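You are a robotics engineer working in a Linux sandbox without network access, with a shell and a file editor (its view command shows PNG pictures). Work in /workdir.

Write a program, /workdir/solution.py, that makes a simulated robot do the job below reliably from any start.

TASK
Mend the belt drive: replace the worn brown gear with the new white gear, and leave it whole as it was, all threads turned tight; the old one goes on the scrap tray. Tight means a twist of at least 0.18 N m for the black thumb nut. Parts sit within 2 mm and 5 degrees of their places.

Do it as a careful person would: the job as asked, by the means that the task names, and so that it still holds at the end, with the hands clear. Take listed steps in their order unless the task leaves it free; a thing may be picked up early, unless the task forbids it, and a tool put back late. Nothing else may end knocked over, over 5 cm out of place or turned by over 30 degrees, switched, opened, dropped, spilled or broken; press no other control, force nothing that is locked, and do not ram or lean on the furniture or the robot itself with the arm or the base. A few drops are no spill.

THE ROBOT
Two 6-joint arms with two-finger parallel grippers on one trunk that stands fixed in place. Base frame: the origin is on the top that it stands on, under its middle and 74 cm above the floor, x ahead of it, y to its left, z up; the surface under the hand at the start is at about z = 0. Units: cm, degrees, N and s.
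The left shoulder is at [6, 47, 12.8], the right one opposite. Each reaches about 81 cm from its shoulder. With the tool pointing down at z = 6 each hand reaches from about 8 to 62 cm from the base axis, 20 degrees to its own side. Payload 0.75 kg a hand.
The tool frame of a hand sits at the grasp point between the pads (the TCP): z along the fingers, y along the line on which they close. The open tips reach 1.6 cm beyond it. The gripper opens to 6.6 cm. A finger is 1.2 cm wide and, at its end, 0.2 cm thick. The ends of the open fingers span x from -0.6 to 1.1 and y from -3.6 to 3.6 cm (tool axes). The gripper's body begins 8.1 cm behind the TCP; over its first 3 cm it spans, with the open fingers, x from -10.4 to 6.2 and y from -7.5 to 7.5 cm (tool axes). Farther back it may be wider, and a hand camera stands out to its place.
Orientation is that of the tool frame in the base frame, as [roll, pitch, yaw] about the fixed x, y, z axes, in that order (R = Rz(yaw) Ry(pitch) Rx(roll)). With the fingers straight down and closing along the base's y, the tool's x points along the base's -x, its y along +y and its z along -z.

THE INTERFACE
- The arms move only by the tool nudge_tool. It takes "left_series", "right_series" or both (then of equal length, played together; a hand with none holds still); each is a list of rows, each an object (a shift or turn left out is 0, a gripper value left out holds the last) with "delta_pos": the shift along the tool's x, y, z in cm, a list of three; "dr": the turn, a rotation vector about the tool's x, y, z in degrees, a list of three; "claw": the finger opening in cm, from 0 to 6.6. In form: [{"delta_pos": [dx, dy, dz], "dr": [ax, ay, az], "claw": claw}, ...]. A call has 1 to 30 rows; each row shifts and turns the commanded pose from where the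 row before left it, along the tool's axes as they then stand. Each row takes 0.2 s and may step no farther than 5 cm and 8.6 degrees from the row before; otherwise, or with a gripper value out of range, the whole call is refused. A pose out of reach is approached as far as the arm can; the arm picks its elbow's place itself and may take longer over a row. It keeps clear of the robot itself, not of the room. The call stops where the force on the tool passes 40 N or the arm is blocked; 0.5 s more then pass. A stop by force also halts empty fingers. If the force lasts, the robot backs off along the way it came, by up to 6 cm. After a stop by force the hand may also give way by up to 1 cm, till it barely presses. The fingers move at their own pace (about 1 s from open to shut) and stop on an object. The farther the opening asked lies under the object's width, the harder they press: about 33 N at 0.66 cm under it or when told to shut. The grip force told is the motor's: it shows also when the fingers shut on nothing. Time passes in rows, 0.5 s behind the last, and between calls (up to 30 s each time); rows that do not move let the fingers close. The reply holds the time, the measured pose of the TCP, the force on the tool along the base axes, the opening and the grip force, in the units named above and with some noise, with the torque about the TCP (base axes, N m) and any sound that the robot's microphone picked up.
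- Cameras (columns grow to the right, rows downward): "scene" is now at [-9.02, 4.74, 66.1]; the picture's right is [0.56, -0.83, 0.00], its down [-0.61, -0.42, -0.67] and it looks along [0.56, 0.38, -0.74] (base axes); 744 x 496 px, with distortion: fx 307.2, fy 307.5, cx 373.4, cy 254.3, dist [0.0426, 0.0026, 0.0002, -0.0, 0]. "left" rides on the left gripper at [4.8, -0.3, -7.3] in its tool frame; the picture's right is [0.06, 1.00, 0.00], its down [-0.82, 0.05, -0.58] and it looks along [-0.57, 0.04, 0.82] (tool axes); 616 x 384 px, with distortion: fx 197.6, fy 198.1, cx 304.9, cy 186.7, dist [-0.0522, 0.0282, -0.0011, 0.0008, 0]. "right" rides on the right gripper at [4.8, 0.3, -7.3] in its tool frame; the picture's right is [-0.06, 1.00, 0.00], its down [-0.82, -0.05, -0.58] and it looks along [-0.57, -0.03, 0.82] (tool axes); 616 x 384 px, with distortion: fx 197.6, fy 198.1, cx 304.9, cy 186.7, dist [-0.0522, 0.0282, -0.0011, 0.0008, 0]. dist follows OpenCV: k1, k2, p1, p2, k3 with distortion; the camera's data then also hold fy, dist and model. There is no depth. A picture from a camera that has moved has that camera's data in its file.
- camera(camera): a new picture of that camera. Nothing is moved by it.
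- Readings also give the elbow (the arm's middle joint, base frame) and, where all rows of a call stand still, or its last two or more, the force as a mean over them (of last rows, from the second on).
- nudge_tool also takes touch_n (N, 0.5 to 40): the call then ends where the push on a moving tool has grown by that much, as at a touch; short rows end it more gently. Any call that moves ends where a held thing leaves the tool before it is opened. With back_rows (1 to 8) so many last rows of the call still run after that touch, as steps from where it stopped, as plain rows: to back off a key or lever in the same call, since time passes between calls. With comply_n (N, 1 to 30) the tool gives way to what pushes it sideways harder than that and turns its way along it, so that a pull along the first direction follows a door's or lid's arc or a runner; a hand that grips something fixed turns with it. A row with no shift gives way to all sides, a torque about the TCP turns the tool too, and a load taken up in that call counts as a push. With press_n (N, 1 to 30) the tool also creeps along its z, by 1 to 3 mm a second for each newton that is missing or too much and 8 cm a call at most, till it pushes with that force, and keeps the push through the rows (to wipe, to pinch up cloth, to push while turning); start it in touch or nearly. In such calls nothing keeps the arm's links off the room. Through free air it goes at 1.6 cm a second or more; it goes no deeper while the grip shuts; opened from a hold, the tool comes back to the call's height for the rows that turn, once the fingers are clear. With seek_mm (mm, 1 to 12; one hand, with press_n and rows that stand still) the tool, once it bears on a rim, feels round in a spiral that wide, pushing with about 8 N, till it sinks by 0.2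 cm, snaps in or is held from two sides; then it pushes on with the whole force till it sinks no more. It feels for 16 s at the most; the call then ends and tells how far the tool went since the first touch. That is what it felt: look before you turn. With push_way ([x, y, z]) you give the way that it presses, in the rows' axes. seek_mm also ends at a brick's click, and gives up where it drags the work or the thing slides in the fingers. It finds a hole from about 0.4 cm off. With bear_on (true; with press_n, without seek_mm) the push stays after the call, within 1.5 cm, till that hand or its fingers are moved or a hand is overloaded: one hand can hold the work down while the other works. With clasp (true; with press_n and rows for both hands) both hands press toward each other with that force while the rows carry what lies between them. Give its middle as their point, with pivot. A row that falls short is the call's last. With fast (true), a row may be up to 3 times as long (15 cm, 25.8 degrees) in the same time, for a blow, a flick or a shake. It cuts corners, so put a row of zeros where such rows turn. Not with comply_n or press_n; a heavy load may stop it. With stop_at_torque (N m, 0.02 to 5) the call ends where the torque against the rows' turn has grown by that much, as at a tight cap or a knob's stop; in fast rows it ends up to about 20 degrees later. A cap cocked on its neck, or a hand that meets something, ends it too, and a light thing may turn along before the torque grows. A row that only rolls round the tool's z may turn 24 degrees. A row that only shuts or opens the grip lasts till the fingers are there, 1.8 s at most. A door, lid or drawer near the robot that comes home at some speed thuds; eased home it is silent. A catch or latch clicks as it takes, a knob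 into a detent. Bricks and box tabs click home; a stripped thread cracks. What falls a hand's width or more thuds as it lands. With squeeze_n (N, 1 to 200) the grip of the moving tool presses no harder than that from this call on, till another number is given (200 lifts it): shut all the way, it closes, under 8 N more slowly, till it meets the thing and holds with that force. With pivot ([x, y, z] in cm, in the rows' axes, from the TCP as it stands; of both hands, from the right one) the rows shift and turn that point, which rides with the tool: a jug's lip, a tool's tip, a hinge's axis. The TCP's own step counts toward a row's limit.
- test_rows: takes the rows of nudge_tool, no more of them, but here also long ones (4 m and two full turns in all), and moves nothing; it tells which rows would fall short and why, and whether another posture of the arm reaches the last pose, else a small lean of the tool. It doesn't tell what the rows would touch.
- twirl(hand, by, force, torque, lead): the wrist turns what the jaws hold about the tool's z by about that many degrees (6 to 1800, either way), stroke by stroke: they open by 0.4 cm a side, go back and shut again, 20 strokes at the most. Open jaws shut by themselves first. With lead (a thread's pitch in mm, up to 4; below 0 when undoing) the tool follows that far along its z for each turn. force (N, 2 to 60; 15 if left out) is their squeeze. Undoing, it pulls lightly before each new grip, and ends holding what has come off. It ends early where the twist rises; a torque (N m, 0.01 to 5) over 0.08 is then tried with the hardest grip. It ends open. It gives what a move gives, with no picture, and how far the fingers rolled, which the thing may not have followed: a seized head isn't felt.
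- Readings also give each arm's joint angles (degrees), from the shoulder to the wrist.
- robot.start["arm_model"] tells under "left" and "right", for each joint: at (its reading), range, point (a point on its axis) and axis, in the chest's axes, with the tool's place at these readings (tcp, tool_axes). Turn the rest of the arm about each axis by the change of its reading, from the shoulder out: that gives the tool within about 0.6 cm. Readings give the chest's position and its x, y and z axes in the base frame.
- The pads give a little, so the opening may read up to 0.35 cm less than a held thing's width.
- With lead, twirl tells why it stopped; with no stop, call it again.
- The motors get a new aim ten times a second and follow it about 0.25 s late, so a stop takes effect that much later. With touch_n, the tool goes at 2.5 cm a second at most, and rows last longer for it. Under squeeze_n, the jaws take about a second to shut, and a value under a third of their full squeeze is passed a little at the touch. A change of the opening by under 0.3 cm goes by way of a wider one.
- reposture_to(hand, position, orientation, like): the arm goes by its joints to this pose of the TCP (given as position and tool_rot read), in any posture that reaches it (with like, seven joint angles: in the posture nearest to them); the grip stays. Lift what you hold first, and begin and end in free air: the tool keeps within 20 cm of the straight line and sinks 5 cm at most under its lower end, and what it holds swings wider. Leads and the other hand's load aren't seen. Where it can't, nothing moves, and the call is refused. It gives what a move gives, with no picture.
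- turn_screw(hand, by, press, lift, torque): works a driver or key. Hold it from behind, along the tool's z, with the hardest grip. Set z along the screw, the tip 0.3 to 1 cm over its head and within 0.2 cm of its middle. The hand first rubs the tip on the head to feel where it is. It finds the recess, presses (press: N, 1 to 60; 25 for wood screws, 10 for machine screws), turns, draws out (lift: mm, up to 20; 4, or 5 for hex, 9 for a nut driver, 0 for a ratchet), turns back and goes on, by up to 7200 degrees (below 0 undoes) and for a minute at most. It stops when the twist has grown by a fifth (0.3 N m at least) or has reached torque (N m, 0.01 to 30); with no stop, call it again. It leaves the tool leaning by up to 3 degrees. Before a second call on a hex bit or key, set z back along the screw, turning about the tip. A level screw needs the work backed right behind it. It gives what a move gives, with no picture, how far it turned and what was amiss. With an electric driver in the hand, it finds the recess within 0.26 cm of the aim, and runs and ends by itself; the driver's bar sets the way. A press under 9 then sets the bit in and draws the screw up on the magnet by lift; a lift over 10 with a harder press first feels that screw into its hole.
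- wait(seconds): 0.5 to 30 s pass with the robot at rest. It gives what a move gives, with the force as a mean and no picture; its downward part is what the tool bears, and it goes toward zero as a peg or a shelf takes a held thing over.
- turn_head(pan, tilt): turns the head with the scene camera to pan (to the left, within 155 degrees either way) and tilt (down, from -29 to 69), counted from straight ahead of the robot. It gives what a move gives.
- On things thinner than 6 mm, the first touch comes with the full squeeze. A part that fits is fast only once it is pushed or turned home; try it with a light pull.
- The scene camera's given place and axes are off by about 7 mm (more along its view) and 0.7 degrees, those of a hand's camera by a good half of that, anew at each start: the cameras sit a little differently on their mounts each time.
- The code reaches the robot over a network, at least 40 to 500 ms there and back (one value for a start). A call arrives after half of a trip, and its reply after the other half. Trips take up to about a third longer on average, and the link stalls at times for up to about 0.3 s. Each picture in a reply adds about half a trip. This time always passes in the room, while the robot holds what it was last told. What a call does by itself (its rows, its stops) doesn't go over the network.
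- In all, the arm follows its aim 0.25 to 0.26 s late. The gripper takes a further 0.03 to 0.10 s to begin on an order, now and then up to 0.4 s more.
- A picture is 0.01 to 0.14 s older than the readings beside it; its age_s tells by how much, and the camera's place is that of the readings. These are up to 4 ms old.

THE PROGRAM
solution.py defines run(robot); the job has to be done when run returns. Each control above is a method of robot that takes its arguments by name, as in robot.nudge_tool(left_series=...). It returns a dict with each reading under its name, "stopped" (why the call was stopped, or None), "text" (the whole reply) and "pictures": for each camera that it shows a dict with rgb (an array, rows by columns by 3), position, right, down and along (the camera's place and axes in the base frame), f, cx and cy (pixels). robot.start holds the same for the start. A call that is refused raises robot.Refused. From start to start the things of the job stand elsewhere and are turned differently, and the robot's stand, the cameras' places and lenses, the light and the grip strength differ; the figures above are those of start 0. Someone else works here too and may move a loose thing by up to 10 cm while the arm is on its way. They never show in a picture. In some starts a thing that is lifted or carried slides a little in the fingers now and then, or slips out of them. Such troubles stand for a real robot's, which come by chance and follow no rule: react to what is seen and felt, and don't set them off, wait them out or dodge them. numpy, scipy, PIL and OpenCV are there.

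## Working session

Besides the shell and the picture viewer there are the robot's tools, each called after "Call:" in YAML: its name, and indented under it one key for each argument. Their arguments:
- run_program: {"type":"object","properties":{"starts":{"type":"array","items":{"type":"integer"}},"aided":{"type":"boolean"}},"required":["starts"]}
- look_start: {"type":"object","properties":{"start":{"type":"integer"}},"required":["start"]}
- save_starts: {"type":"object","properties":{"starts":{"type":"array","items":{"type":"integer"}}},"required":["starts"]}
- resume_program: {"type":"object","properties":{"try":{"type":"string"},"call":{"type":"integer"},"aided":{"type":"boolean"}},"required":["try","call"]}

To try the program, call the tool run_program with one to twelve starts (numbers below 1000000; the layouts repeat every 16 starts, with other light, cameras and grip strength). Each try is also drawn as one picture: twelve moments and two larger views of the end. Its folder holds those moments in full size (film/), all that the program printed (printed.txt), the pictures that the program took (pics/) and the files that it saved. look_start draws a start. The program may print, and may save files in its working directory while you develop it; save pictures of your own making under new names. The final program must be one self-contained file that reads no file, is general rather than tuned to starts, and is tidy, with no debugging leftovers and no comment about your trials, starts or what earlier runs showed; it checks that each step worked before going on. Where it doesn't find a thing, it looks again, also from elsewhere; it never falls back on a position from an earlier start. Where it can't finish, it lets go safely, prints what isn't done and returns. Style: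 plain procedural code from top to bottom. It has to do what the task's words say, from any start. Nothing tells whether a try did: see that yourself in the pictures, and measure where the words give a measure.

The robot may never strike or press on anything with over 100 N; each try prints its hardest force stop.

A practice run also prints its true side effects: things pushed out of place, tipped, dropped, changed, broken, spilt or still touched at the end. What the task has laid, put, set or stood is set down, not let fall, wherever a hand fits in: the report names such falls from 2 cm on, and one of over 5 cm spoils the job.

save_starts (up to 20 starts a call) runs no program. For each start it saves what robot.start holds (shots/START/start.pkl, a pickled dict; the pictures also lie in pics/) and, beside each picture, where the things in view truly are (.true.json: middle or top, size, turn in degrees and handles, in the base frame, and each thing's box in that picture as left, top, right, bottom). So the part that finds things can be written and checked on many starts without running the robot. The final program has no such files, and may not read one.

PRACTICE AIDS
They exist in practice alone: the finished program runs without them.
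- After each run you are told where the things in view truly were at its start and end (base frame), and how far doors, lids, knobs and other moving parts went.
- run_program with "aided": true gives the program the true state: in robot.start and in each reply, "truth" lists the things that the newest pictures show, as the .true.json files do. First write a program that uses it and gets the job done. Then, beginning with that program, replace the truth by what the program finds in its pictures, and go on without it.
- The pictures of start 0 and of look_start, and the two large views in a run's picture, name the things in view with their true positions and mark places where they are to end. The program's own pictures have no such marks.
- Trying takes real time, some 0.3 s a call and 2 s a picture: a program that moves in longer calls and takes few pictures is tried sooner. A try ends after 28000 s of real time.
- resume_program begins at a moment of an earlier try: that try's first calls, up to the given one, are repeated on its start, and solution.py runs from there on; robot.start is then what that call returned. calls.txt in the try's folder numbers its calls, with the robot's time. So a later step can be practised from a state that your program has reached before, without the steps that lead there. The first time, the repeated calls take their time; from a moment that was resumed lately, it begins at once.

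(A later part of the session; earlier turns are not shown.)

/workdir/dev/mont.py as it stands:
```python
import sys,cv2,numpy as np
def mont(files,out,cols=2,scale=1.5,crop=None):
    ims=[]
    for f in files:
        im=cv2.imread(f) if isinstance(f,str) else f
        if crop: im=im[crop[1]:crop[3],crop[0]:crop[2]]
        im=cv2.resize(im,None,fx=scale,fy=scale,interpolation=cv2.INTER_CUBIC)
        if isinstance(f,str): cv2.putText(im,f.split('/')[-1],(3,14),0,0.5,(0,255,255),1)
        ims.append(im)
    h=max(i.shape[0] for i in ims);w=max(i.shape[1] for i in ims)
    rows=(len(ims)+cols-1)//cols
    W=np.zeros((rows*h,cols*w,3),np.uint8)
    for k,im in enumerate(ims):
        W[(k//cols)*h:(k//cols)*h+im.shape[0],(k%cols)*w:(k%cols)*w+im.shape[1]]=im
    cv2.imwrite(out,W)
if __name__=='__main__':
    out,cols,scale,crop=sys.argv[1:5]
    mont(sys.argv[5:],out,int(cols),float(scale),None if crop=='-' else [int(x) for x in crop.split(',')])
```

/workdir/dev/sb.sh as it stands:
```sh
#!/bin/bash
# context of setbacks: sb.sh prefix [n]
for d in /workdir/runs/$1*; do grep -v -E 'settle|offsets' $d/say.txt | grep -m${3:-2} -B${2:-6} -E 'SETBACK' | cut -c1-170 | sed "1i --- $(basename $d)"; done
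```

```bash
cd /workdir && cat src/40_arm.py src/50_see.py
```

```text
# ---------------------------------------------------------------- moving the arm

JOINTS = [0, 1, 3, 4, 5, 6]
SOFTNESS = np.array([0.6, 0.27, 0.26, 0.7, 0.6, 0.6])   # degrees by which a joint's aim leads it for each N m
SLACK = np.array([0.16, 0.36, 0.38, 0.05, 0.17, 0.02])  # the lead at which a joint overcomes its friction
SHOULDER = np.array([6.0, 47.0, 12.8])
DOWN = np.diag([-1.0, 1.0, -1.0])
UP = np.array([0.0, 0.0, 1.0])
TRAVEL_HEIGHT = 16.0
WIDE_OPEN = 6.6


def upright(place, yaw):
    """Tool pose with the fingers straight down."""
    return pose(place, about_z(yaw) @ DOWN)


def raised(frame, height):
    return pose(height * UP) @ frame


def bearing(frame):
    """Direction from the shoulder, which is the hand's yaw there with the wrist unrolled."""
    return np.degrees(np.arctan2(frame[1, 3] - SHOULDER[1], frame[0, 3] - SHOULDER[0]))


def wrist_roll(goal):
    return wrapped(yaw_of(goal) - bearing(goal))


def leaned(goal, degrees):
    """The tool pose with its fingers swung away from the shoulder."""
    return moved(goal, np.r_[0, 0, 0, about_z(bearing(goal)) @ (0, -np.radians(degrees), 0)])


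def lean_needed(goal, back=0.0):
    """How far the tool has to lean to reach a pose, or to point at it from so far back."""
    return next((lean for lean in range(0, 60, 3)
                 if norm(apply(leaned(goal, lean), (0, 0, -20 - back)) - SHOULDER) < 57), 60)


def joint_angles(reading):
    return np.array(reading["left_joint angles"], float)[JOINTS]


def read_pose(reading, side="left"):
    axes = Rotation.from_euler("xyz", reading[side + "_tool_rot"], degrees=True).as_matrix()
    return pose(reading[side + "_position"], axes)


def arm_pose(job, angles):
    """The tool's pose at these joint angles, and its change for each degree of each joint."""
    axes, points = np.array(job.arm["axis"])[JOINTS], np.array(job.arm["point"])[JOINTS]
    turns = Rotation.from_rotvec(axes * (angles - np.array(job.arm["at"])[JOINTS])[:, None], degrees=True)
    frame = job.chest
    for joint, turn in enumerate(turns.as_matrix()):
        frame = frame @ pose(points[joint] - turn @ points[joint], turn)
        axes[joint], points[joint] = frame[:3, :3] @ axes[joint], apply(frame, points[joint])
    frame = frame @ pose(job.arm["tcp"], np.transpose(job.arm["tool_axes"]))
    return frame, np.radians(np.vstack([np.cross(axes, frame[:3, 3] - points).T, axes.T]))


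def hand_pose(job, reading=None, offsets=None):
    """Where the tool truly is: its reading, corrected by the six joint offsets and the one in height."""
    reading, offsets = reading or job.reading, job.offsets if offsets is None else offsets
    angles = joint_angles(reading)
    error = gap(arm_pose(job, angles)[0], arm_pose(job, angles + offsets[:6])[0])
    return raised(moved(read_pose(reading), error), offsets[6])


def angles_for(job, goal):
    """The joint readings at which the tool truly has this pose."""
    angles = joint_angles(job.reading)
    for _ in range(25):
        frame, rates = arm_pose(job, angles + job.offsets[:6])
        angles += np.clip(np.linalg.solve(rates, gap(raised(frame, job.offsets[6]), goal)), -20, 20)
    return wrapped(angles)


def joint_lead(job):
    """By how much each joint's aim leads it, judged from the friction that shows in the force reading."""
    frame, rates = arm_pose(job, joint_angles(job.reading))
    at_wrist = rates[:3] + np.cross(rates[3:].T, -20 * frame[:3, 2]).T
    load = np.r_[(job.reading["left_ft_force"] @ at_wrist)[:3] / 100, (job.reading["left_ft_torque"] @ rates[3:])[3:]]
    lead = -SOFTNESS * np.degrees(load)
    return 0.3 * lead + 0.7 * np.clip(lead, -1.6 * SLACK, 1.6 * SLACK)


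def rows_along(poses):
    steps = [gap(np.eye(4), inv(before) @ after) for before, after in zip(poses, poses[1:])]
    return [{"delta_pos": step[:3].tolist(), "dr": np.degrees(step[3:]).tolist()} for step in steps]


def rows_between(job, first, last, pace):
    """Rows that lead the TCP straight from one set of joint angles to another."""
    start, end = arm_pose(job, first)[0], arm_pose(job, last)[0]
    change = last - first
    turn = max(abs(change[0] - change[5]), np.degrees(norm(gap(start, end)[3:])), abs(change[5]) / 2)
    parts = np.linspace(0, 1, 2 + int(max(norm(gap(start, end)[:3]) / pace, turn / 7)))
    return rows_along([pose((1 - part) * start[:3, 3] + part * end[:3, 3],
                            arm_pose(job, first + part * change)[0][:3, :3]) for part in parts])


def play(job, rows, **options):
    """Runs rows on the left arm; tells whether they ran to their end."""
    for first in range(0, len(rows), 30):
        job.reading = job.robot.nudge_tool(left_series=rows[first:first + 30], **options)
        if job.held:
            job.places[job.held] = hand_pose(job) @ job.hold
            if "left the tool" in (job.reading["stopped"] or "") or job.reading["left_gripper_width"] < 0.6:
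                job.held = None
                raise RuntimeError("it slipped out of the fingers")
        if job.reading["stopped"]:
            return False
    return True


def move(job, goal, pace=3.0, **options):
    """One straight move to a true pose, with each joint aimed ahead by what its friction takes."""
    way = angles_for(job, goal) - angles_for(job, hand_pose(job))
    angles, lead = joint_angles(job.reading), joint_lead(job)
    ahead = np.sign(way) * np.clip(np.sign(way) * lead, SLACK, 1.8 * SLACK) * (abs(way) > 0.06)
    return play(job, rows_between(job, angles + lead, angles + way + ahead, pace), **options)


def can_reach(job, goal):
    """Whether the arm gets down to a pose, within its joints' ranges and without meeting its own body."""
    if abs(wrist_roll(goal)) > 168 or lean_needed(goal) > 3:
        return False
    way = np.linspace(joint_angles(job.reading), angles_for(job, raised(goal, 6)), 7)
    poses = [arm_pose(job, angles)[0] for angles in (*way, angles_for(job, raised(goal, -0.6)))]
    short_rows = job.robot.test_rows(left_series=rows_along(poses)).get("left hand would fall short", "")
    if short_rows: note('can_reach', short_rows)  #DEV
    return str(len(way)) not in short_rows.split("(")[0]


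def settle(job, goal, within=0.05):
    """Repeats a move till the tool is there; tells whether it got there."""
    for _ in range(8):
        miss = gap(hand_pose(job), goal)
        note('  settle', miss[:3], np.degrees(miss[3:]), 'way', angles_for(job, goal) - angles_for(job, hand_pose(job)), 'lead', joint_lead(job))  #DEV
        if norm(miss[:2]) < within and abs(miss[2]) < 0.05 + within and norm(miss[3:]) < 0.008 + 0.05 * within:
            return True
        if not move(job, goal):
            break
    return norm(gap(hand_pose(job), goal)[:3]) < 0.15 + within


def set_claw(job, opening, **options):
    """Eases every joint's aim back to where the joint stands, and moves the fingers; returns their opening."""
    angles = joint_angles(job.reading)
    play(job, rows_between(job, angles + joint_lead(job), angles, 3) + [{"claw": float(opening)}], **options)
    return job.reading["left_gripper_width"]


def roll_rows(degrees, step=23.9):
    count = int(abs(degrees) / step) + 1
    return [{"dr": [0, 0, degrees / count]}] * count


def travel(job, goal):
    """Up, across, and down to the goal."""
    here = hand_pose(job)
    if norm(gap(here, goal)[:2]) > 1.5 or norm(gap(here, goal)[3:]) > 0.3:
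        height = max(TRAVEL_HEIGHT, here[2, 3], goal[2, 3])
        for end in (here, goal):
            above = raised(end, height - end[2, 3])
            if end[2, 3] < height - 1 and not settle(job, leaned(above, lean_needed(above)), 0.8):
                raise RuntimeError("the hand was held up on its way")
    if not settle(job, goal, 0.3):
        raise RuntimeError("the hand can't get to its place")


def clear_right_hand(job):
    """Draws the right hand back to its own side."""
    start = read_pose(job.reading, "right")
    if start[1, 3] > -35:
        above = np.maximum(start[:3, 3], (-np.inf, -np.inf, 20))
        places = np.vstack([np.linspace(start[:3, 3], above, 6), np.linspace(above, (27, -45, above[2]), 22)])
        job.reading = job.robot.nudge_tool(right_series=rows_along([pose(place, start[:3, :3]) for place in places]))
        if job.reading["right_position"][1] > -35:
            raise RuntimeError("the right hand stays in the way")


# ---------------------------------------------------------------- looking

CELL = 0.25
GRID = np.stack(np.meshgrid(np.arange(-10, 70, CELL), np.arange(-30, 75, CELL), [0.0], indexing="ij"), -1)[:, :, 0]


def finger_shape(opening):
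    edges = np.concatenate([line(FINGER[a], FINGER[b], 0.55) for a, b in FINGER_EDGES]) + (0, opening / 2, 0)
    return {"edges": [edges, edges * (1, -1, 1)]}


def finger_mask(picture, mount, opening):
    corners = FINGER_CONTOUR + (0, opening / 2, 0)
    contour = np.concatenate([line(a, b) for a, b in zip(corners, np.roll(corners, -1, 0))]).reshape(-1, 3)
    mask = np.zeros(picture["rgb"].shape[:2], np.uint8)
    for side in (1, -1):
        cv2.fillPoly(mask, [project(picture, apply(inv(mount), contour * (1, side, 1))).round().astype(np.int32)], 1)
    return cv2.dilate(mask, np.ones((5, 5), np.uint8))


def add_colours(job, picture, camera):
    """Adds each pixel's brightness and hue, measured against the table, which fills most of a camera's first view."""
    logs = np.log(cv2.GaussianBlur(picture["rgb"].astype(np.float32), (0, 0), 0.8) + 8)
    if camera not in job.table_colour:
        pixels, visible = table_pixels(picture, GRID[60:220:4, 120:340:4])
        job.table_colour[camera] = np.median(sample(logs, pixels)[visible], 0)
    logs -= job.table_colour[camera]
    picture["colours"] = np.dstack([logs.mean(-1), logs[..., 0] - logs[..., 1], logs[..., 2] - logs[..., 1]])


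def look(job):
    picture = dict(job.robot.camera(camera="left")["pictures"]["left"])
    picture["eye"] = hand_pose(job) @ job.mount
    picture["fingers"] = finger_mask(picture, job.mount, job.reading["left_gripper_width"])
    keep(job, picture)  #DEV
    add_colours(job, picture, "left")
    mark_bare_table(job, picture)
    return picture


def look_from_head(job):
    picture = dict(job.robot.camera(camera="scene")["pictures"]["scene"])
    picture["eye"] = pose(job.head_shift) @ camera_pose(picture)
    keep(job, picture)  #DEV
    add_colours(job, picture, "scene")
    mark_bare_table(job, picture)
    return picture


def table_pixels(picture, points):
    """Pixels of points of the room, and whether they are in view."""
    local = apply(inv(picture["eye"]), points)
    pixels = project(picture, local)
    return pixels, in_view(picture, pixels) & (local[..., 2] > 1)


def likeness(picture, colour, points):
    """How like the colour the picture is at these points of the room (0 to 1), and which of them are in view."""
    pixels, visible = table_pixels(picture, points)
    alike = np.exp(-0.5 * (((picture["colours"] - colour[0]) / colour[1]) ** 4).sum(-1))
    return sample(alike, pixels) * visible, visible


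def disc(radius):
    offsets = np.arange(-int(radius / CELL), int(radius / CELL) + 1) * CELL
    return (np.hypot(*np.meshgrid(offsets, offsets)) <= radius).astype(float)


def patches(picture, colour, height, radius):
    """Places of lone level patches of this colour and size, the clearest first."""
    alike, visible = likeness(picture, colour, GRID + height * UP)
    layers = np.dstack([alike, visible])
    inner, middle, outer = (cv2.filter2D(layers, -1, disc(r)) for r in (radius, 1.5 * radius + 0.3, 1.5 * radius + 1.3))
    ring = outer - middle
    score = (inner[..., 0] - 0.3 * inner[..., 1]) / (0.7 * disc(radius).sum()) - ring[..., 0] / (ring[..., 1] + 1)
    score = cv2.GaussianBlur(score, (0, 0), 0.3 * radius / CELL)
    peaks = (score == ndimage.maximum_filter(score, int(2 * radius / CELL))) & (score > 0.2)
    return GRID[peaks][np.argsort(-score[peaks])][:12]


def spot_drive(picture):
    """Rough pose of the whole drive, by its red knob between the two black nuts; None if it doesn't show."""
    turns = np.array([about_z(yaw) for yaw in range(0, 360, 2)])
    best, best_score = None, 0.4
    for knob in patches(picture, RED, 10.9, 1.0):
        scores = []
        for y in (-7.42, 10.18):
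            on, beside = (likeness(picture, BLACK, knob + rim(0, y, 10.4, radius).reshape(-1, 3) @ turns.mT)[0].mean(1)
                          for radius in (0.9, 2.3))
            scores.append(on - beside)
        score = ndimage.gaussian_filter1d(np.min(scores, 0), 1, mode="wrap")
        if score.max() > best_score:
            best, best_score = pose(knob, turns[score.argmax()]) @ pose((0, 1.38, 0)), score.max()
    note('spot_drive', best_score)  #DEV
    return best


def seat_of(job, name):
    return job.drive @ pose(PARTS[name].seat)


def things(job, without):
    """Shape and pose of the drive and of the parts."""
    parts = [(PARTS[name].shape, frame) for name, frame in job.places.items() if name not in without]
    return parts if "drive" in without else parts + [(FRAME, job.drive)]


def bodies(job, picture, without):
    return [(shape, inv(picture["eye"]) @ frame) for shape, frame in things(job, without)]


def sight_drive(job, picture, guess=None, sigma=(0.08, 0.08, 0.08, 0.5, 0.5, 0.5)):
    """Measures the hand against the drive, and refits the arm's offsets and the drive's place to all such sightings."""
    shape = joined((FRAME, (0, 0, 0)), *[(PARTS[name].shape, PARTS[name].seat) for name in job.untouched])
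    guess = job.drive if guess is None else guess
    pivot = (*(inv(guess) @ hand_pose(job))[:2, 3].clip(-9, 9), 10)
    found, agreement, _ = search(picture, shape, inv(picture["eye"]) @ guess, sigma, 0.5,
                                 bodies(job, picture, ["drive", *job.untouched]), pivot, 8)
    note('sight', agreement, *dev_gap(picture["eye"] @ inv(job.mount), job.drive @ inv(found) @ inv(job.mount)))  #DEV
    if agreement < 0.4:
        return False
    job.sightings = job.sightings[:6] + job.sightings[6:][-5:] + [(job.reading, inv(job.mount @ found))]

    def misfit(values):
        drive = pose((*values[7:9], 0), about_z(values[9]))
        misses = [gap(hand_pose(job, reading, values), drive @ hand) / ((0.03,) * 3 + (0.004,) * 3)
                  for reading, hand in job.sightings]
        expected = np.r_[values[:7] / (1, 0.5, 0.5, 3, 3, 3, 0.3), wrapped(values[9] - job.first_yaw) / 3]
        return np.concatenate([expected, *misses, misses[-1]])

    values = least_squares(misfit, np.r_[job.offsets, job.drive[:2, 3], yaw_of(job.drive)], max_nfev=6).x
    job.offsets, job.drive = values[:7], pose((*values[7:9], 0), about_z(values[9]))
    picture["eye"] = hand_pose(job) @ job.mount
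    job.places.update({name: seat_of(job, name) for name in job.untouched})
    note('  offsets', values)  #DEV
    return True


def measure_mount(job):
    """Finds where the hand camera truly sits, from the fingers in its picture."""
    for opening in (WIDE_OPEN, 5.0, 3.5):
        opening = set_claw(job, opening)
        picture = job.robot.camera(camera="left")["pictures"]["left"]
        given = inv(read_pose(job.reading)) @ camera_pose(picture)
        found, agreement, _ = search(picture, finger_shape(opening), inv(given), (0.45,) * 3 + (0.25,) * 3, 0.8,
                                     pivot=given[:3, 3], tries=80)
        start = pose(inv(found)[:3, 3], given[:3, :3])
        found, agreement, _ = fit(picture, finger_shape(opening), inv(start), (0.1,) * 3 + (0.35,) * 3, pivot=start[:3, 3])
        note('mount', agreement, *dev_gap(given, inv(found)))  #DEV
        if agreement > 0.72:
            job.mount = inv(found)
            return
    raise RuntimeError("the fingers don't show clearly in the hand camera")


def working_yaw(job):
    """The hand's yaw at the drive: the fingers close along it, and the camera is on the robot's side."""
    return wrapped(yaw_of(job.drive) + 30, 180) - 30


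def find_drive(job, _):
    """Finds the drive from the head, then measures it and the arm with the hand camera."""
    clear_right_hand(job)
    job.sightings, job.offsets = [], np.zeros(7)
    for pan, tilt in ((35, 52), (10, 55), (60, 55), (35, 40), (-20, 55)):
        job.reading = job.robot.turn_head(pan=pan, tilt=tilt)
        overview = look_from_head(job)
        from_head = job.drive = spot_drive(overview)
        if from_head is not None:
            break
        move(job, upright((22, 58, 30), 0))
    else:
        raise RuntimeError("the drive is nowhere to be seen")
    job.first_yaw = yaw_of(job.drive)
    move(job, raised(hand_pose(job), max(0, 24 - hand_pose(job)[2, 3])))
    move(job, upright(apply(job.drive, (0, 0, 21)), working_yaw(job)) @ pose((-1, 0, 0)))
    measure_mount(job)
    for along, height, turn in ((0, 21, 0), (0, 17, 0), (-8, 16, 0), (-3, 19, -70), (3, 19, 70), (8, 16, 0)):
        move(job, upright(apply(job.drive, (0, along, height)), working_yaw(job) + turn) @ pose((-1, 0, 0)))
        picture = look(job)
        if job.sightings:
            sight_drive(job, picture, sigma=(0.25, 0.25, 0.25, 1, 1, 1))
        else:
            sight_drive(job, picture, spot_drive(picture), (0.3, 0.3, 0.6, 3, 3, 2))
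    if len(job.sightings) < 4:
        raise RuntimeError("the hand camera can't make out the drive")
    job.head_shift = gap(from_head, job.drive)[:3]
    mark_bare_table(job, {**overview, "eye": pose(job.head_shift) @ overview["eye"]})


def match(job, picture, name, guess, sigma, tries):
    """How well a part's edges show near a guess, and its pose; the part has to be in good view and of its colour."""
    part = PARTS[name]
    sigma = sigma if part.period else (*sigma[:5], 0.01)
    found, agreement, shown = search(picture, part.shape, inv(picture["eye"]) @ guess, sigma, 0.6,
                                     bodies(job, picture, [name]), (0, 0, part.patch[0]), tries)
    found = picture["eye"] @ found
    agreement *= min(1, shown / (0.45 if name == job.held else 0.7)) ** 2
    alike, visible = likeness(picture, part.colour, apply(found, rim(0, 0, part.patch[0], 0.8 * part.patch[1])))
    if agreement > 0.25: note('match', name, agreement, alike.sum() / max(visible.sum(), 1), found[:3, 3], *dev_gap(guess, found))  #DEV
    return agreement * (alike.sum() > 0.4 * visible.sum() and tilt_of(found) < 22), found


def best_match(job, picture, name, guesses, sigma, tries=4):
    """The match from the first of the guesses that does about as well as any."""
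    matches = [match(job, picture, name, guess, sigma, tries) for guess in guesses] + [(0, None)]
    best = max(agreement for agreement, _ in matches)
    return next(entry for entry in matches if entry[0] > best - 0.03)


def locate(job, picture, name, guesses, sigma, tries=4):
    """Measures a part near one of the guesses and notes its pose; tells whether it showed there."""
    agreement, found = best_match(job, picture, name, guesses, sigma, tries)
    if agreement > PARTS[name].least:
        job.places[name] = found
    return agreement > PARTS[name].least


def mark_bare_table(job, picture):
    """Notes the cells that this picture shows as bare table."""
    if not job.sightings:
        return
    colours, from_eye = picture["colours"], inv(picture["eye"])
    plain = (ndimage.gaussian_gradient_magnitude(colours[..., 0], 1.2) < 0.022) & (colours[..., 0] > -0.6)
    plain &= norm(cv2.GaussianBlur(colours[..., 1:], (0, 0), 1.5), axis=-1) < 0.045
    pixels, visible = table_pixels(picture, GRID)
    visible &= ~hidden(apply(from_eye, GRID), [({"sheets": PLATE["sheets"]}, from_eye @ job.drive)])
    labels, _ = ndimage.label(ndimage.binary_opening(visible & (sample(plain, pixels) > 0.5), disc(0.5)))
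    job.bare |= (labels > 0) & (np.bincount(labels.ravel())[labels] * CELL ** 2 > 40)
```

```bash
cd /workdir && cat src/55_room.py src/60_job.py src/90_run.py
```

```text
# ---------------------------------------------------------------- finding room

def distance_to(shape, frame, points):
    """How far points are from a shape, taken as solid down to the table."""
    local = apply(inv(frame), points)
    blocks = [(norm(local[..., :2] - (x, y), axis=-1) - radius, top) for x, y, _, top, radius in shape.get("solids", ())]
    blocks += [((abs(local[..., :2] - (x, y)) - half).max(-1), top) for x, y, _, top, *half in shape.get("slabs", ())]
    return np.min([np.maximum(beside, local[..., 2] - top) for beside, top in blocks], 0)


def room_at(job, points, without):
    return np.min([distance_to(shape, frame, points) for shape, frame in things(job, without)], 0)


def on_grid(values, points):
    cells = (points[..., :2] - GRID[0, 0, :2]) / CELL
    return ndimage.map_coordinates(values, np.moveaxis(cells, -1, 0), order=0, mode="nearest")


def depth_in_unknown(job, points):
    """How far points lie from all that is known, be it bare table or a thing of the job."""
    return on_grid(ndimage.distance_transform_edt(~job.bare & (room_at(job, GRID, []) > 2)) * CELL, points)


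def clearances(job, goals, name):
    """The room round the hand at each pose; whatever is unknown counts as tall."""
    points = np.array([apply(goal, HAND) for goal in goals])
    from_unknown = np.maximum(1 + points[..., 2] / 10 - depth_in_unknown(job, points), points[..., 2] - 28)
    return np.minimum(room_at(job, points, [name]), from_unknown).min(1)


def roomiest(job, goals, name):
    """Of several tool poses, one in reach that has room, little roll of the wrist and little lean."""
    strain = np.array([0.003 * abs(wrist_roll(goal)) + 0.02 * (180 - tilt_of(goal)) for goal in goals])
    room = clearances(job, goals, name)
    for best in np.argsort(strain - np.minimum(room, 1.0)):
        if can_reach(job, goals[best]):
            note('roomiest', name, room[best], 'roll', wrist_roll(goals[best]), 'lean', 180 - tilt_of(goals[best]))  #DEV
            return goals[best]
    raise RuntimeError("its place is out of reach")


def holding_at(job, place, yaw):
    """The tool pose that brings the held part to a place; a round part is given this yaw."""
    if not PARTS[job.held].period:
        place = pose(place[:3, 3], about_z(yaw))
    return place @ inv(job.hold)


def free_place(job):
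    """A pose on the bare table for the held part, near its seat and well away from everything else."""
    name = job.held
    free = ndimage.distance_transform_edt(job.bare & (room_at(job, GRID, [name]) > 0) & (GRID[..., 0] > -3)) * CELL
    spots = GRID[::4, ::4].reshape(-1, 3)
    spots = spots[abs(norm((spots - SHOULDER)[:, :2], axis=1) - 35) < 13]
    spine = line((0, -6.5, 0), (0, 9.3, 0), 4).reshape(-1, 3) if name == "cover" else np.zeros((1, 3))
    choices = []
    for turn in (0, -45, 45, -90):
        axes = about_z(yaw_of(job.drive) + turn)
        margin = on_grid(free, spots[:, None] + spine @ axes.T).min(1) - PARTS[name].radius
        cost = 0.1 * norm(spots - seat_of(job, name)[:3, 3], axis=1) + 0.02 * abs(turn) - np.minimum(margin, 6)
        choices += [(cost[spot], pose(spots[spot], axes)) for spot in np.flatnonzero(margin > 1.5)]
    for _, place in sorted(choices, key=lambda choice: choice[0]):
        if can_reach(job, holding_at(job, place, bearing(place))):
            note('free_place', name, place[:2, 3], yaw_of(place), _); dev_map(job, name, place)  #DEV
            return place
    raise RuntimeError("there is no free place on the table")


# ---------------------------------------------------------------- finding and taking a part

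def likely_places(job, picture, name, level=0):
    """Places within reach, on the table or at a level on the drive, where a picture shows a part's colour."""
    part = PARTS[name]
    places = patches(picture, part.colour, level + part.patch[0], part.patch[1])
    likely = (norm(places - SHOULDER, axis=1) < 75) & (depth_in_unknown(job, places) < part.radius + 2.5)
    if level > 3:
        likely &= distance_to(FRAME, job.drive, places) < 0
    for other, frame in job.places.items():
        if other != name and PARTS[other].colour == part.colour:
            likely &= distance_to(PARTS[other].shape, frame, places + level * UP) > 0.7
    return places[likely][:5] + level * UP


def likely_poses(job, picture, name, levels):
    """Poses at the likely places; a part with two ends is at first taken not to have swapped them."""
    sweep = min(PARTS[name].period, 360 if job.setbacks > 1 else 150)
    yaws = yaw_of(job.places.get(name, job.drive)) + np.arange(-sweep / 2, sweep / 2 + 1, 15)
    places = [place for level in levels for place in likely_places(job, picture, name, level)]
    return [pose(place, about_z(yaw)) for place in places for yaw in yaws]


def spot_part(job, picture, name):
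    """Locates a part in a picture: level on the table, or after a setback also askew or on the drive."""
    part = PARTS[name]
    spread, tries = 0.2 + 0.08 * part.patch[1], 0 if part.period else 3
    guesses = likely_poses(job, picture, name, [0]) + ([job.places[name]] if name in job.places else [])
    agreement, found = best_match(job, picture, name, guesses, (spread, spread, 0.1, 0.5, 0.5, 5), tries)
    if job.setbacks and agreement < part.least + 0.15:
        guesses = likely_poses(job, picture, name, [0.5, 5.5, 8.5, 10])
        askew = best_match(job, picture, name, guesses, (spread, spread, 0.6, 7, 7, 5), tries)
        if askew[0] > max(agreement, part.least) + 0.08:
            agreement, found = askew
    note('SPOT', name, agreement)  #DEV
    if agreement > part.least:
        job.places[name] = found
    return agreement > part.least


def look_down_on(job, place, name):
    """A picture of a place on the table, from as low as is safe."""
    views = []
    for height in (TRAVEL_HEIGHT, 23, 32):
        target = upright((*place[:2], 0), bearing(pose(place)))
        lean = lean_needed(target, 1.1 * height)
        views.append(leaned(target, lean) @ pose((0, 0, -height / np.cos(np.radians(lean)))))
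    roomy = clearances(job, views, name) > 0.5
    travel(job, views[np.argmax(roomy) if roomy.any() else -1])
    return look(job)


def places_to_look(job, name):
    """Where a part last was, where the head sees its colour, and all round the drive."""
    if name in job.places:
        yield job.places[name][:3, 3]
    yield from likely_places(job, look_from_head(job), name)[:2]
    for step in ((8, 0, 0), (-12, 0, 0), (-8, 20, 0), (8, 22, 0), (-12, -16, 0), (6, -16, 0)):
        yield job.drive[:3, 3] + step


def find_part(job, name):
    """Searches the table till a part shows right under the hand."""
    set_claw(job, WIDE_OPEN)
    for place in places_to_look(job, name):
        for _ in range(3):
            if not spot_part(job, look_down_on(job, place, name), name):
                break
            if norm(job.places[name][:2, 3] - place[:2]) < 1.5:
                return
            place = job.places[name][:3, 3]
    raise RuntimeError("it is nowhere to be seen")


def on_its_pin(job, name):
    return name in job.places and norm(gap(seat_of(job, name), job.places[name])[:2]) < 0.6


def seated(job, name):
    return norm(gap(seat_of(job, name), job.places[name])[:3]) < 0.22 and tilt_of(job.places[name]) < 4


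def height_on_pin(job, picture, name):
    """Measures how far over its seat a part is."""
    seat, part, last = seat_of(job, name), PARTS[name], job.places.pop(name)
    if not part.period:
        seat = pose(seat[:3, 3], about_z(yaw_of(last)))
    guesses = [raised(seat, height) for height in (min(gap(seat, last)[2], part.entry), *np.arange(0, part.entry, 0.6))]
    if not locate(job, picture, name, guesses, (0.05, 0.05, 0.15, 1.5, 1.5, 0.5), 2):
        raise RuntimeError("it isn't on its pin")
    return gap(seat, job.places[name])[2]


def stance(place, yaw):
    """A part's pose turned to this yaw; a slight tilt counts as level."""
    return place @ pose(axes=about_z(yaw - yaw_of(place))) if tilt_of(place) > 6 else pose(place[:3, 3], about_z(yaw))


def grip_pose(job, name, yaw, lean=0):
    return leaned(stance(job.places[name], yaw) @ upright((PARTS[name].grip + 0.007 * abs(lean)) * UP, 0), lean)


def grip(job, name, goal, squeeze=200):
    """Shuts the fingers on a part that is between them."""
    if not settle(job, goal, 0.08) and not settle(job, goal, 0.2):
        raise RuntimeError("the fingers don't get round it")
    if abs(set_claw(job, 0, squeeze_n=squeeze) - PARTS[name].width) > 0.4:
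        release(job, name)
        raise RuntimeError("the fingers missed it")
    st(job, 'grip')  #DEV


def release(job, name):
    job.held = None
    set_claw(job, PARTS[name].width + 1.3)
    st(job, 'released')  #DEV


def grip_choices(job, name, lean):
    place = job.places[name]
    lean = max(lean, lean_needed(upright(place[:3, 3] + 6.5 * UP, 0)))
    if on_its_pin(job, name) and not lean:
        return [grip_pose(job, name, working_yaw(job))]
    if PARTS[name].period:
        return [grip_pose(job, name, yaw_of(place) + turn, lean) for turn in (0, 180)]
    if lean:
        return [grip_pose(job, name, bearing(place), lean)]
    return ([grip_pose(job, name, bearing(place) + roll) for roll in range(-165, 166, 15)]
            + [grip_pose(job, name, bearing(place), degrees) for degrees in (-24, -12, 12, 24, 36)])


def reach_round(job, name, lean):
    """Takes a close look at a part, and lowers the open fingers round it; returns the pose to grip it in."""
    place, goal = job.places[name], roomiest(job, grip_choices(job, name, lean), name)
    travel(job, raised(goal, 3.5))
    set_claw(job, PARTS[name].width + 1.3)
    picture = look(job)
    if on_its_pin(job, name):
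        job.untouched = [other for other in job.untouched if other != name]
        sight_drive(job, picture)
        height_on_pin(job, picture, name)
    elif not locate(job, picture, name, [place], (0.25, 0.25, 0.05, 0.5, 0.5, 1.5)):
        raise RuntimeError("it isn't where it was")
    found = job.places[name]
    goal = pose(found[:3, 3], about_z(wrapped(yaw_of(found) - yaw_of(place), 180))) @ pose(-place[:3, 3]) @ goal
    settle(job, raised(goal, 2.6), 0.15)
    if not move(job, raised(goal, 0.2), 1.0, touch_n=22):
        raise RuntimeError("the fingers met something on the way down")
    return goal


def measure_hold(job, picture):
    """Measures how the held part sits in the fingers, in which it may have slid down and tilted."""
    name, guess = job.held, hand_pose(job) @ job.hold
    steady = match(job, picture, name, guess, (0.12, 0.04, 0.1, 0.7, 0.7, 1), 4)
    slid = best_match(job, picture, name, [raised(guess, -drop) for drop in (0, 0.5, 1, 1.5)], (0.15, 0.04, 0.2, 1, 3, 1))
    agreement, found = slid if slid[0] > steady[0] + 0.04 else steady
    if agreement < 0.75 * PARTS[name].least:
        raise RuntimeError("it doesn't show between the fingers")
    note('HOLD', name, agreement, *dev_gap(guess, found))  #DEV
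    job.places[name], job.hold = found, inv(hand_pose(job)) @ found


def roll_back_to(job, name, roll):
    """Turns the open fingers back round a nut; returns the pose to grip it in again."""
    seat = seat_of(job, name)
    settle(job, upright((*seat[:2, 3], job.places[name][2, 3] + PARTS[name].grip + 0.2), yaw_of(hand_pose(job))), 0.25)
    play(job, roll_rows(joint_angles(job.reading)[5] - roll))
    height = height_on_pin(job, look(job), name)
    return upright(seat[:3, 3] + (height + PARTS[name].grip) * UP, bearing(seat) + roll)


def unscrew(job, name):
    """Turns a nut stroke by stroke till a light pull lifts it."""
    for _ in range(14):
        grip(job, name, roll_back_to(job, name, -160))
        play(job, roll_rows(-320))
        here = hand_pose(job)
        st(job, 'rolled')  #DEV
        move(job, raised(here, 0.35))
        st(job, 'pull')  #DEV
        if gap(here, hand_pose(job))[2] > 0.18:
            return
        release(job, name)
    raise RuntimeError("it doesn't come off its thread")


def take(job, name, lean=0):
    """Gets a part into the hand, from its pin or from the table."""
    if job.held == name:
        return
    if not on_its_pin(job, name):
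        find_part(job, name)
    part, from_pin = PARTS[name], on_its_pin(job, name)
    goal = reach_round(job, name, lean)
    if from_pin and part.thread:
        unscrew(job, name)
        job.hold = inv(upright(part.grip * UP, 0))
    else:
        grip(job, name, goal)
        place = job.places[name]
        job.hold = inv(goal) @ stance(place, yaw_of(place if part.period else goal))
    job.held = name
    if not move(job, raised(hand_pose(job), part.entry + 1 if from_pin else 2), 0.5):
        release(job, name)
        raise RuntimeError("it sticks")
    st(job, 'lifted')  #DEV
    measure_hold(job, look(job))


# ---------------------------------------------------------------- putting a part down or on

def feel_down(job, goal):
    """Goes down in short steps till the hand is held up; returns how far over the goal that is."""
    height, stalls = gap(goal, hand_pose(job))[2], 0
    while height > -0.8 and stalls < (1 if height < 0.1 else 2):
        went = move(job, raised(goal, height - 0.28))
        before, height = height, gap(goal, hand_pose(job))[2]
        pushing = job.reading["left_ft_force"][2] > 7.5
        stalls = 0 if went and before - height > 0.08 else stalls + (1 if pushing else 0.5)
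        note('  lower', gap(goal, hand_pose(job))[:3], job.reading['left_ft_force'], job.reading['left_ft_torque'])  #DEV
    return height


def lower_onto(job, place, yaw):
    """Lowers the held part by feel; returns how far over the place it came to rest."""
    if abs(feel_down(job, holding_at(job, place, yaw))) > 0.15:
        measure_hold(job, look(job))
    return gap(place, job.places[job.held])[2]


def carry_over(job, place):
    """Carries the held part to a little over a level place; returns the tool pose that sets it down."""
    goal = roomiest(job, [holding_at(job, place, bearing(place) + roll) for roll in range(-150, 151, 30)], job.held)
    travel(job, raised(goal, 3.5))
    return goal


def set_down(job, place):
    """Sets the held part down on a level place, and checks that it stands there."""
    name, yaw = job.held, yaw_of(carry_over(job, place) @ job.hold)
    measure_hold(job, look(job))
    move(job, raised(holding_at(job, place, yaw), 0.8), 1.0, touch_n=22)
    if all(lower_onto(job, place, yaw) > 0.5 for _ in range(2)):
        job.bare &= norm(GRID - place[:3, 3], axis=-1) > 4
        move(job, raised(hand_pose(job), 3))
        raise RuntimeError("something lies in its way")
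    release(job, name)
    move(job, raised(hand_pose(job), 3.5), 1.0)
    if not locate(job, look(job), name, [job.places[name]], (0.25, 0.25, 0.15, 1.5, 1.5, 1.5)):
        raise RuntimeError("it isn't where it was set down")


def let_go(job):
    """Sets what the hand holds down by feel alone, on a free place or else right below, and lifts the open hand."""
    if job.held:
        with suppress(RuntimeError):
            carry_over(job, free_place(job))
    if job.held:
        feel_down(job, raised(hand_pose(job), -job.places[job.held][2, 3]))
    job.held = None
    set_claw(job, min(job.reading["left_gripper_width"] + 1.3, WIDE_OPEN))
    move(job, raised(hand_pose(job), 4))


def slide_on(job):
    """Lowers the held part over its pin, down to its seat or to the start of its thread."""
    name, part, yaw = job.held, PARTS[job.held], working_yaw(job)
    for attempt in range(6):
        travel(job, raised(holding_at(job, seat_of(job, name), yaw), part.entry + 1.2))
        picture = look(job)
        sight_drive(job, picture)
        measure_hold(job, picture)
        rest = raised(seat_of(job, name), part.thread)
        settle(job, raised(holding_at(job, seat_of(job, name), yaw), part.entry + 0.25))
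        for twist in (0, 5, 10, 3, -4, -9) if "gear" in name else (0, 0):
            height = lower_onto(job, rest, yaw + twist)
            if not 0.15 < height < part.entry - part.thread - 0.3:
                break
        note('slide_on', name, attempt, twist, height)  #DEV
        if height < 0.25:
            release(job, name)
            return
        move(job, raised(hand_pose(job), part.entry - part.thread + 1 - height), 0.5)
        yaw += 4
    raise RuntimeError("it doesn't go onto its pin")


def screw_down(job, name):
    """Runs a nut down with a light grip till it meets the cover; returns the pose to grip it in again."""
    goal = roll_back_to(job, name, 160)
    for _ in range(11):
        grip(job, name, goal, 10)
        stopped = not play(job, roll_rows(320, 10.9 if seated(job, name) else 23.9), stop_at_torque=0.08)
        st(job, 'rolled')  #DEV
        release(job, name)
        goal = roll_back_to(job, name, 160)
        if stopped and seated(job, name):
            break
    if not seated(job, name):
        raise RuntimeError("it doesn't run down its thread")
    return goal


def tighten(job, name, goal):
    """Twists a seated nut with the hardest grip, in small steps; tells whether it got well tight."""
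    grip(job, name, goal)
    twists = [0]
    while len(twists) < 15 and np.mean(twists[-2:]) < 0.33:
        play(job, roll_rows(2))
        twists.append(job.reading["left_ft_torque"][2])
        st(job, 'twist')  #DEV
    release(job, name)
    return np.mean(twists[-2:]) > 0.28


# ---------------------------------------------------------------- the steps of the job

def lay_aside(job, name):
    look_from_head(job)
    take(job, name)
    set_down(job, free_place(job))


def scrap(job, name):
    floor = pose((*job.places["tray"][:2, 3], TRAY_FLOOR))
    take(job, name, lean_needed(upright(floor[:3, 3] + 6.5 * UP, 0)))
    set_down(job, floor)


def check_scrapped(job, name):
    """Looks whether the old gear still lies in the tray, and else brings it back."""
    find_part(job, "tray")
    floor = pose((*job.places["tray"][:2, 3], TRAY_FLOOR))
    shows = locate(job, look(job), name, [floor, job.places.get(name, floor)], (0.5, 0.5, 0.2, 1.5, 1.5, 1))
    if not shows or norm(gap(floor, job.places[name])[:2]) > 3:
        scrap(job, name)


def mount(job, name):
    take(job, name)
    slide_on(job)
    if PARTS[name].thread:
        if not any(tighten(job, name, screw_down(job, name)) for _ in range(3)):
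            raise RuntimeError("it doesn't get tight")
    move(job, raised(hand_pose(job), 3.5), 1.0)
    height_on_pin(job, look(job), name)
    if not seated(job, name):
        raise RuntimeError("it doesn't sit on its seat")


def withdraw(job, _):
    let_go(job)
    move(job, raised(hand_pose(job), max(0, TRAVEL_HEIGHT - hand_pose(job)[2, 3])))


STEPS = [(find_drive, "drive"), (find_part, "tray"), (find_part, "white gear"),
         (lay_aside, "first nut"), (lay_aside, "second nut"), (lay_aside, "cover"), (lay_aside, "blue gear"),
         (scrap, "brown gear"),
         (mount, "white gear"), (mount, "blue gear"), (mount, "cover"), (mount, "second nut"), (mount, "first nut"),
         (check_scrapped, "brown gear")]


def new_job(robot):
    start = robot.start
    return SimpleNamespace(
        robot=robot, reading=start, arm=start["arm_model"]["left"],
        chest=pose(start["chest position"], np.transpose(start["chest axes"])),
        offsets=np.zeros(7), mount=None, head_shift=np.zeros(3), drive=None, first_yaw=0.0, sightings=[],
        untouched=["first nut", "second nut", "cover", "blue gear", "brown gear"], places={}, held=None, hold=None,
        table_colour={}, setbacks=0, bare=np.zeros(GRID.shape[:2], bool))


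def persist(job, step, name):
    """Does one step, and begins it again after a setback; tells whether it got done."""
    for job.setbacks in range(5):
        try:
            note('=====', step.__name__, name, job.reading['time'])  #DEV
            if job.setbacks in (2, 4):
                let_go(job)
            step(job, name)
            return True
        except (RuntimeError, job.robot.Refused) as setback:
            note('SETBACK', name, setback)  #DEV
            print(f"{name}: {setback}")
    return False


def run(robot):
    job = new_job(robot)
    for number, (step, name) in enumerate(STEPS):
        if not persist(job, step, name):
            print("Not done:", ", ".join(f"{step.__name__.replace('_', ' ')} ({name})" for step, name in STEPS[number:]))
            break
    persist(job, withdraw, "hand")
    look(job)  #DEV
```

```bash
cd /workdir && dev/sb.sh 015_start49 14 2; cat dev/lib.py dev/devtail.py
```

```text
--- 015_start49
31 match white gear 0.27 0.87 [48.14 18.82 -0.  ] [ 0.14  0.07 -0.  ] [ 0.2  0.3 -0. ]
31 match white gear 0.3 0.96 [50.79 27.77  0.  ] [0.04 0.27 0.  ] [-0.1 -0.1  0. ]
31 SPOT white gear 0.44
34 match white gear 0.27 0.9 [52.56 31.87  0.  ] [ 0.31 -0.13  0.  ] [-0.1 -0.2  0. ]
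34 SPOT white gear 0.27
38 SPOT white gear 0.25
41 match white gear 0.36 0.96 [63.52 49.19  0.04] [ 0.02 -0.06  0.04] [-0.7  0.5  0. ]
41 SPOT white gear 0.36
44 match white gear 0.36 0.86 [60.21 50.56  0.11] [0.46 0.31 0.11] [ 0.2 -0.   0. ]
44 match white gear 0.31 0.72 [53.34 28.19  0.04] [0.59 0.19 0.04] [-0.4  0.5  0. ]
44 SPOT white gear 0.36
47 SPOT white gear 0
51 match white gear 0.31 0.95 [47.68 13.61 -0.05] [-0.07 -0.39 -0.05] [ 0.4 -0.  -0. ]
51 SPOT white gear 0.31
51 SETBACK white gear it is nowhere to be seen
import glob,pickle,json,sys,time
for f in sorted(glob.glob('/workdir/src/*.py')): exec(compile(open(f).read(),f,'exec'))
from mont import mont
np.set_printoptions(precision=2,suppress=True,linewidth=170)
VERB=[False]
def note(*a):
    if VERB[0]: print(*[round(float(x),2) if isinstance(x,(float,np.floating)) else x for x in a])
def keep(*a): pass
st=dev_map=keep
def dev_gap(a,b):
    d=gap(a,b);return d[:3],np.degrees(d[3:]).round(1)
def draw(p,bods,s=3,crop=None):
    im=cv2.resize(np.ascontiguousarray(p['rgb'][...,::-1]).astype(np.uint8),None,fx=s,fy=s,interpolation=cv2.INTER_CUBIC)
    for k,(shape,F) in enumerate(bods):
        P=apply(F,outline(shape,inv(F)[:3,3]));u=project(p,P);ok=(in_view(p,u)&~hidden(P,bods)).all(1)
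        for x,y in ((u[ok][:,::2].reshape(-1,2)+.5)*s-.5):
            cv2.circle(im,(int(x*16),int(y*16)),10,[(0,0,255),(0,255,0),(255,0,255),(0,255,255),(255,255,0),(0,128,255),(0,255,0)][k%7],-1,cv2.LINE_AA,4)
    if crop: im=im[int(crop[1]*s):int(crop[3]*s),int(crop[0]*s):int(crop[2]*s)].copy()
    cv2.putText(im,str(p.get('id','')),(3,14),0,0.5,(0,255,255),1)
    return im
_L={}
def log(run):
    if run not in _L: _L[run]=pickle.load(open(f'/workdir/runs/{run}/log.pkl','rb'))
    return _L[run]
def pics(run): return [i for i,l in enumerate(log(run)) if l[0]=='camera']
def at(run,i):
    "job state and picture of log entry i"
    n,k,r=log(run)[i];c=k['camera'];p=dict(r['pictures'][c])
    idx=[j for j,l in enumerate(log(run)) if j and c in l[2]['pictures']]
    files=sorted(glob.glob(f'/workdir/runs/{run}/pics/*_{c}.png'),key=lambda f:int(f.split('/')[-1].split('_')[0]))[-len(idx):]
    p['rgb']=cv2.imread(files[idx.index(i)])[...,::-1].copy();p['id']=f'{run}:{i}';p['truth']=r.get('truth')
    if 'job' not in r: return None,p
    job=SimpleNamespace(**r['job']);p['eye']=r['eye']
    if c=='left': p['fingers']=finger_mask(p,job.mount,job.reading['left_gripper_width'])
    job.table_colour=getattr(job,'table_colour',{});add_colours(job,p,c);job.bare=np.zeros(GRID.shape[:2],bool)
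    return job,p
TN={'first nut':'black thumb nut','second nut':'black thumb nut','cover':'gear cover','brown gear':'worn brown gear'}
def truth(run,i,job,name):
    "true centre of a part in the job's frame, with its entry"
    L=log(run);d=[t for t in L[0][2]['truth'] if t['name']=='gear cover'][0]['centre']
    c=[(apply(job.drive,np.array(t['centre'])-(d[0],d[1],0)),t) for t in L[i][2].get('truth',[]) if t['name']==TN.get(name,name) and 'centre' in t]
    if not c: return None,None
    return min(c,key=lambda c:norm(c[0]-job.places[name][:3,3]) if name in job.places else 0)
def centre(name,F): return apply(F,(0,1.38 if name=='cover' else 0,{'cover':2.8,'blue gear':2.2}.get(name,1.5 if 'nut' in name else 3)/2))


# ---- development only
import pickle, time, traceback
LOG = []
np.set_printoptions(precision=2, suppress=True, linewidth=200)
def note(*a):
    with open('say.txt', 'a') as f:
        print(len(LOG) - 1, *[round(float(x), 2) if isinstance(x, (float, np.floating)) else x for x in a], file=f)
def dev_gap(a, b):
    d = gap(a, b); return d[:3], np.degrees(d[3:]).round(1)
def st(job, tag):
    r = job.reading; d = inv(job.drive) @ hand_pose(job)
    note(tag, r['time'], d[:3, 3], np.degrees(d[:2, 2]).round(1), 'q6', joint_angles(r)[5], 'F', r['left_ft_force'], r['left_ft_torque'], 'w', r['left_gripper_width'], r['left_finger_force'])
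def dev_map(job, name, place):
    im = np.dstack([job.bare * 200, job.bare * 200, job.bare * 200]).astype(np.uint8)
    im[room_at(job, GRID, [name]) < 0, 2] = 255
    im[distance_to(PARTS[name].shape, place, GRID) < 0] = (0, 200, 0)
    cv2.imwrite(f'map_{len(LOG):04d}.png', im[::-1, ::-1])
def snapshot(job):
    import copy
    return {k: copy.copy(v) for k, v in vars(job).items() if k not in ('robot', 'bare')}
def keep(job, picture):
    LOG[-1][2]['job'] = snapshot(job); LOG[-1][2]['eye'] = picture['eye']; JOB[:] = [job]
JOB = []
STD = ('time', 'left_', 'right_', 'chest', 'head pan', 'left joints', 'right joints', 'truth')
class Wrap:
    def __init__(s, r):
        s.r = r; s.start = r.start; s.Refused = r.Refused; LOG.append(('start', {}, s.slim(r.start)))
    def slim(s, o):
        return {**o, 'pictures': {c: {k: v for k, v in p.items() if k != 'rgb'} for c, p in (o.get('pictures') or {}).items()}}
    def __getattr__(s, n):
        def f(**k):
            o = getattr(s.r, n)(**k); LOG.append((n, k, s.slim(o)))
            extra = [l for l in o['text'].split('\n') if l and not l.startswith(STD)]
            if extra and n not in ('camera', 'test_rows'): note('!!', n, o.get('time'), extra)
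            return o
        return f
_run = globals().get('experiment', run)
def run(robot):
    t = time.process_time()
    try:
        _run(Wrap(robot))
    except BaseException:
        note(traceback.format_exc()); print('CRASH', traceback.format_exc().splitlines()[-1])
    finally:
        print('calls', len(LOG), 'pics', sum(l[0] == 'camera' for l in LOG), 'cpu', round(time.process_time() - t))
        pickle.dump(LOG, open('log.pkl', 'wb'))
```

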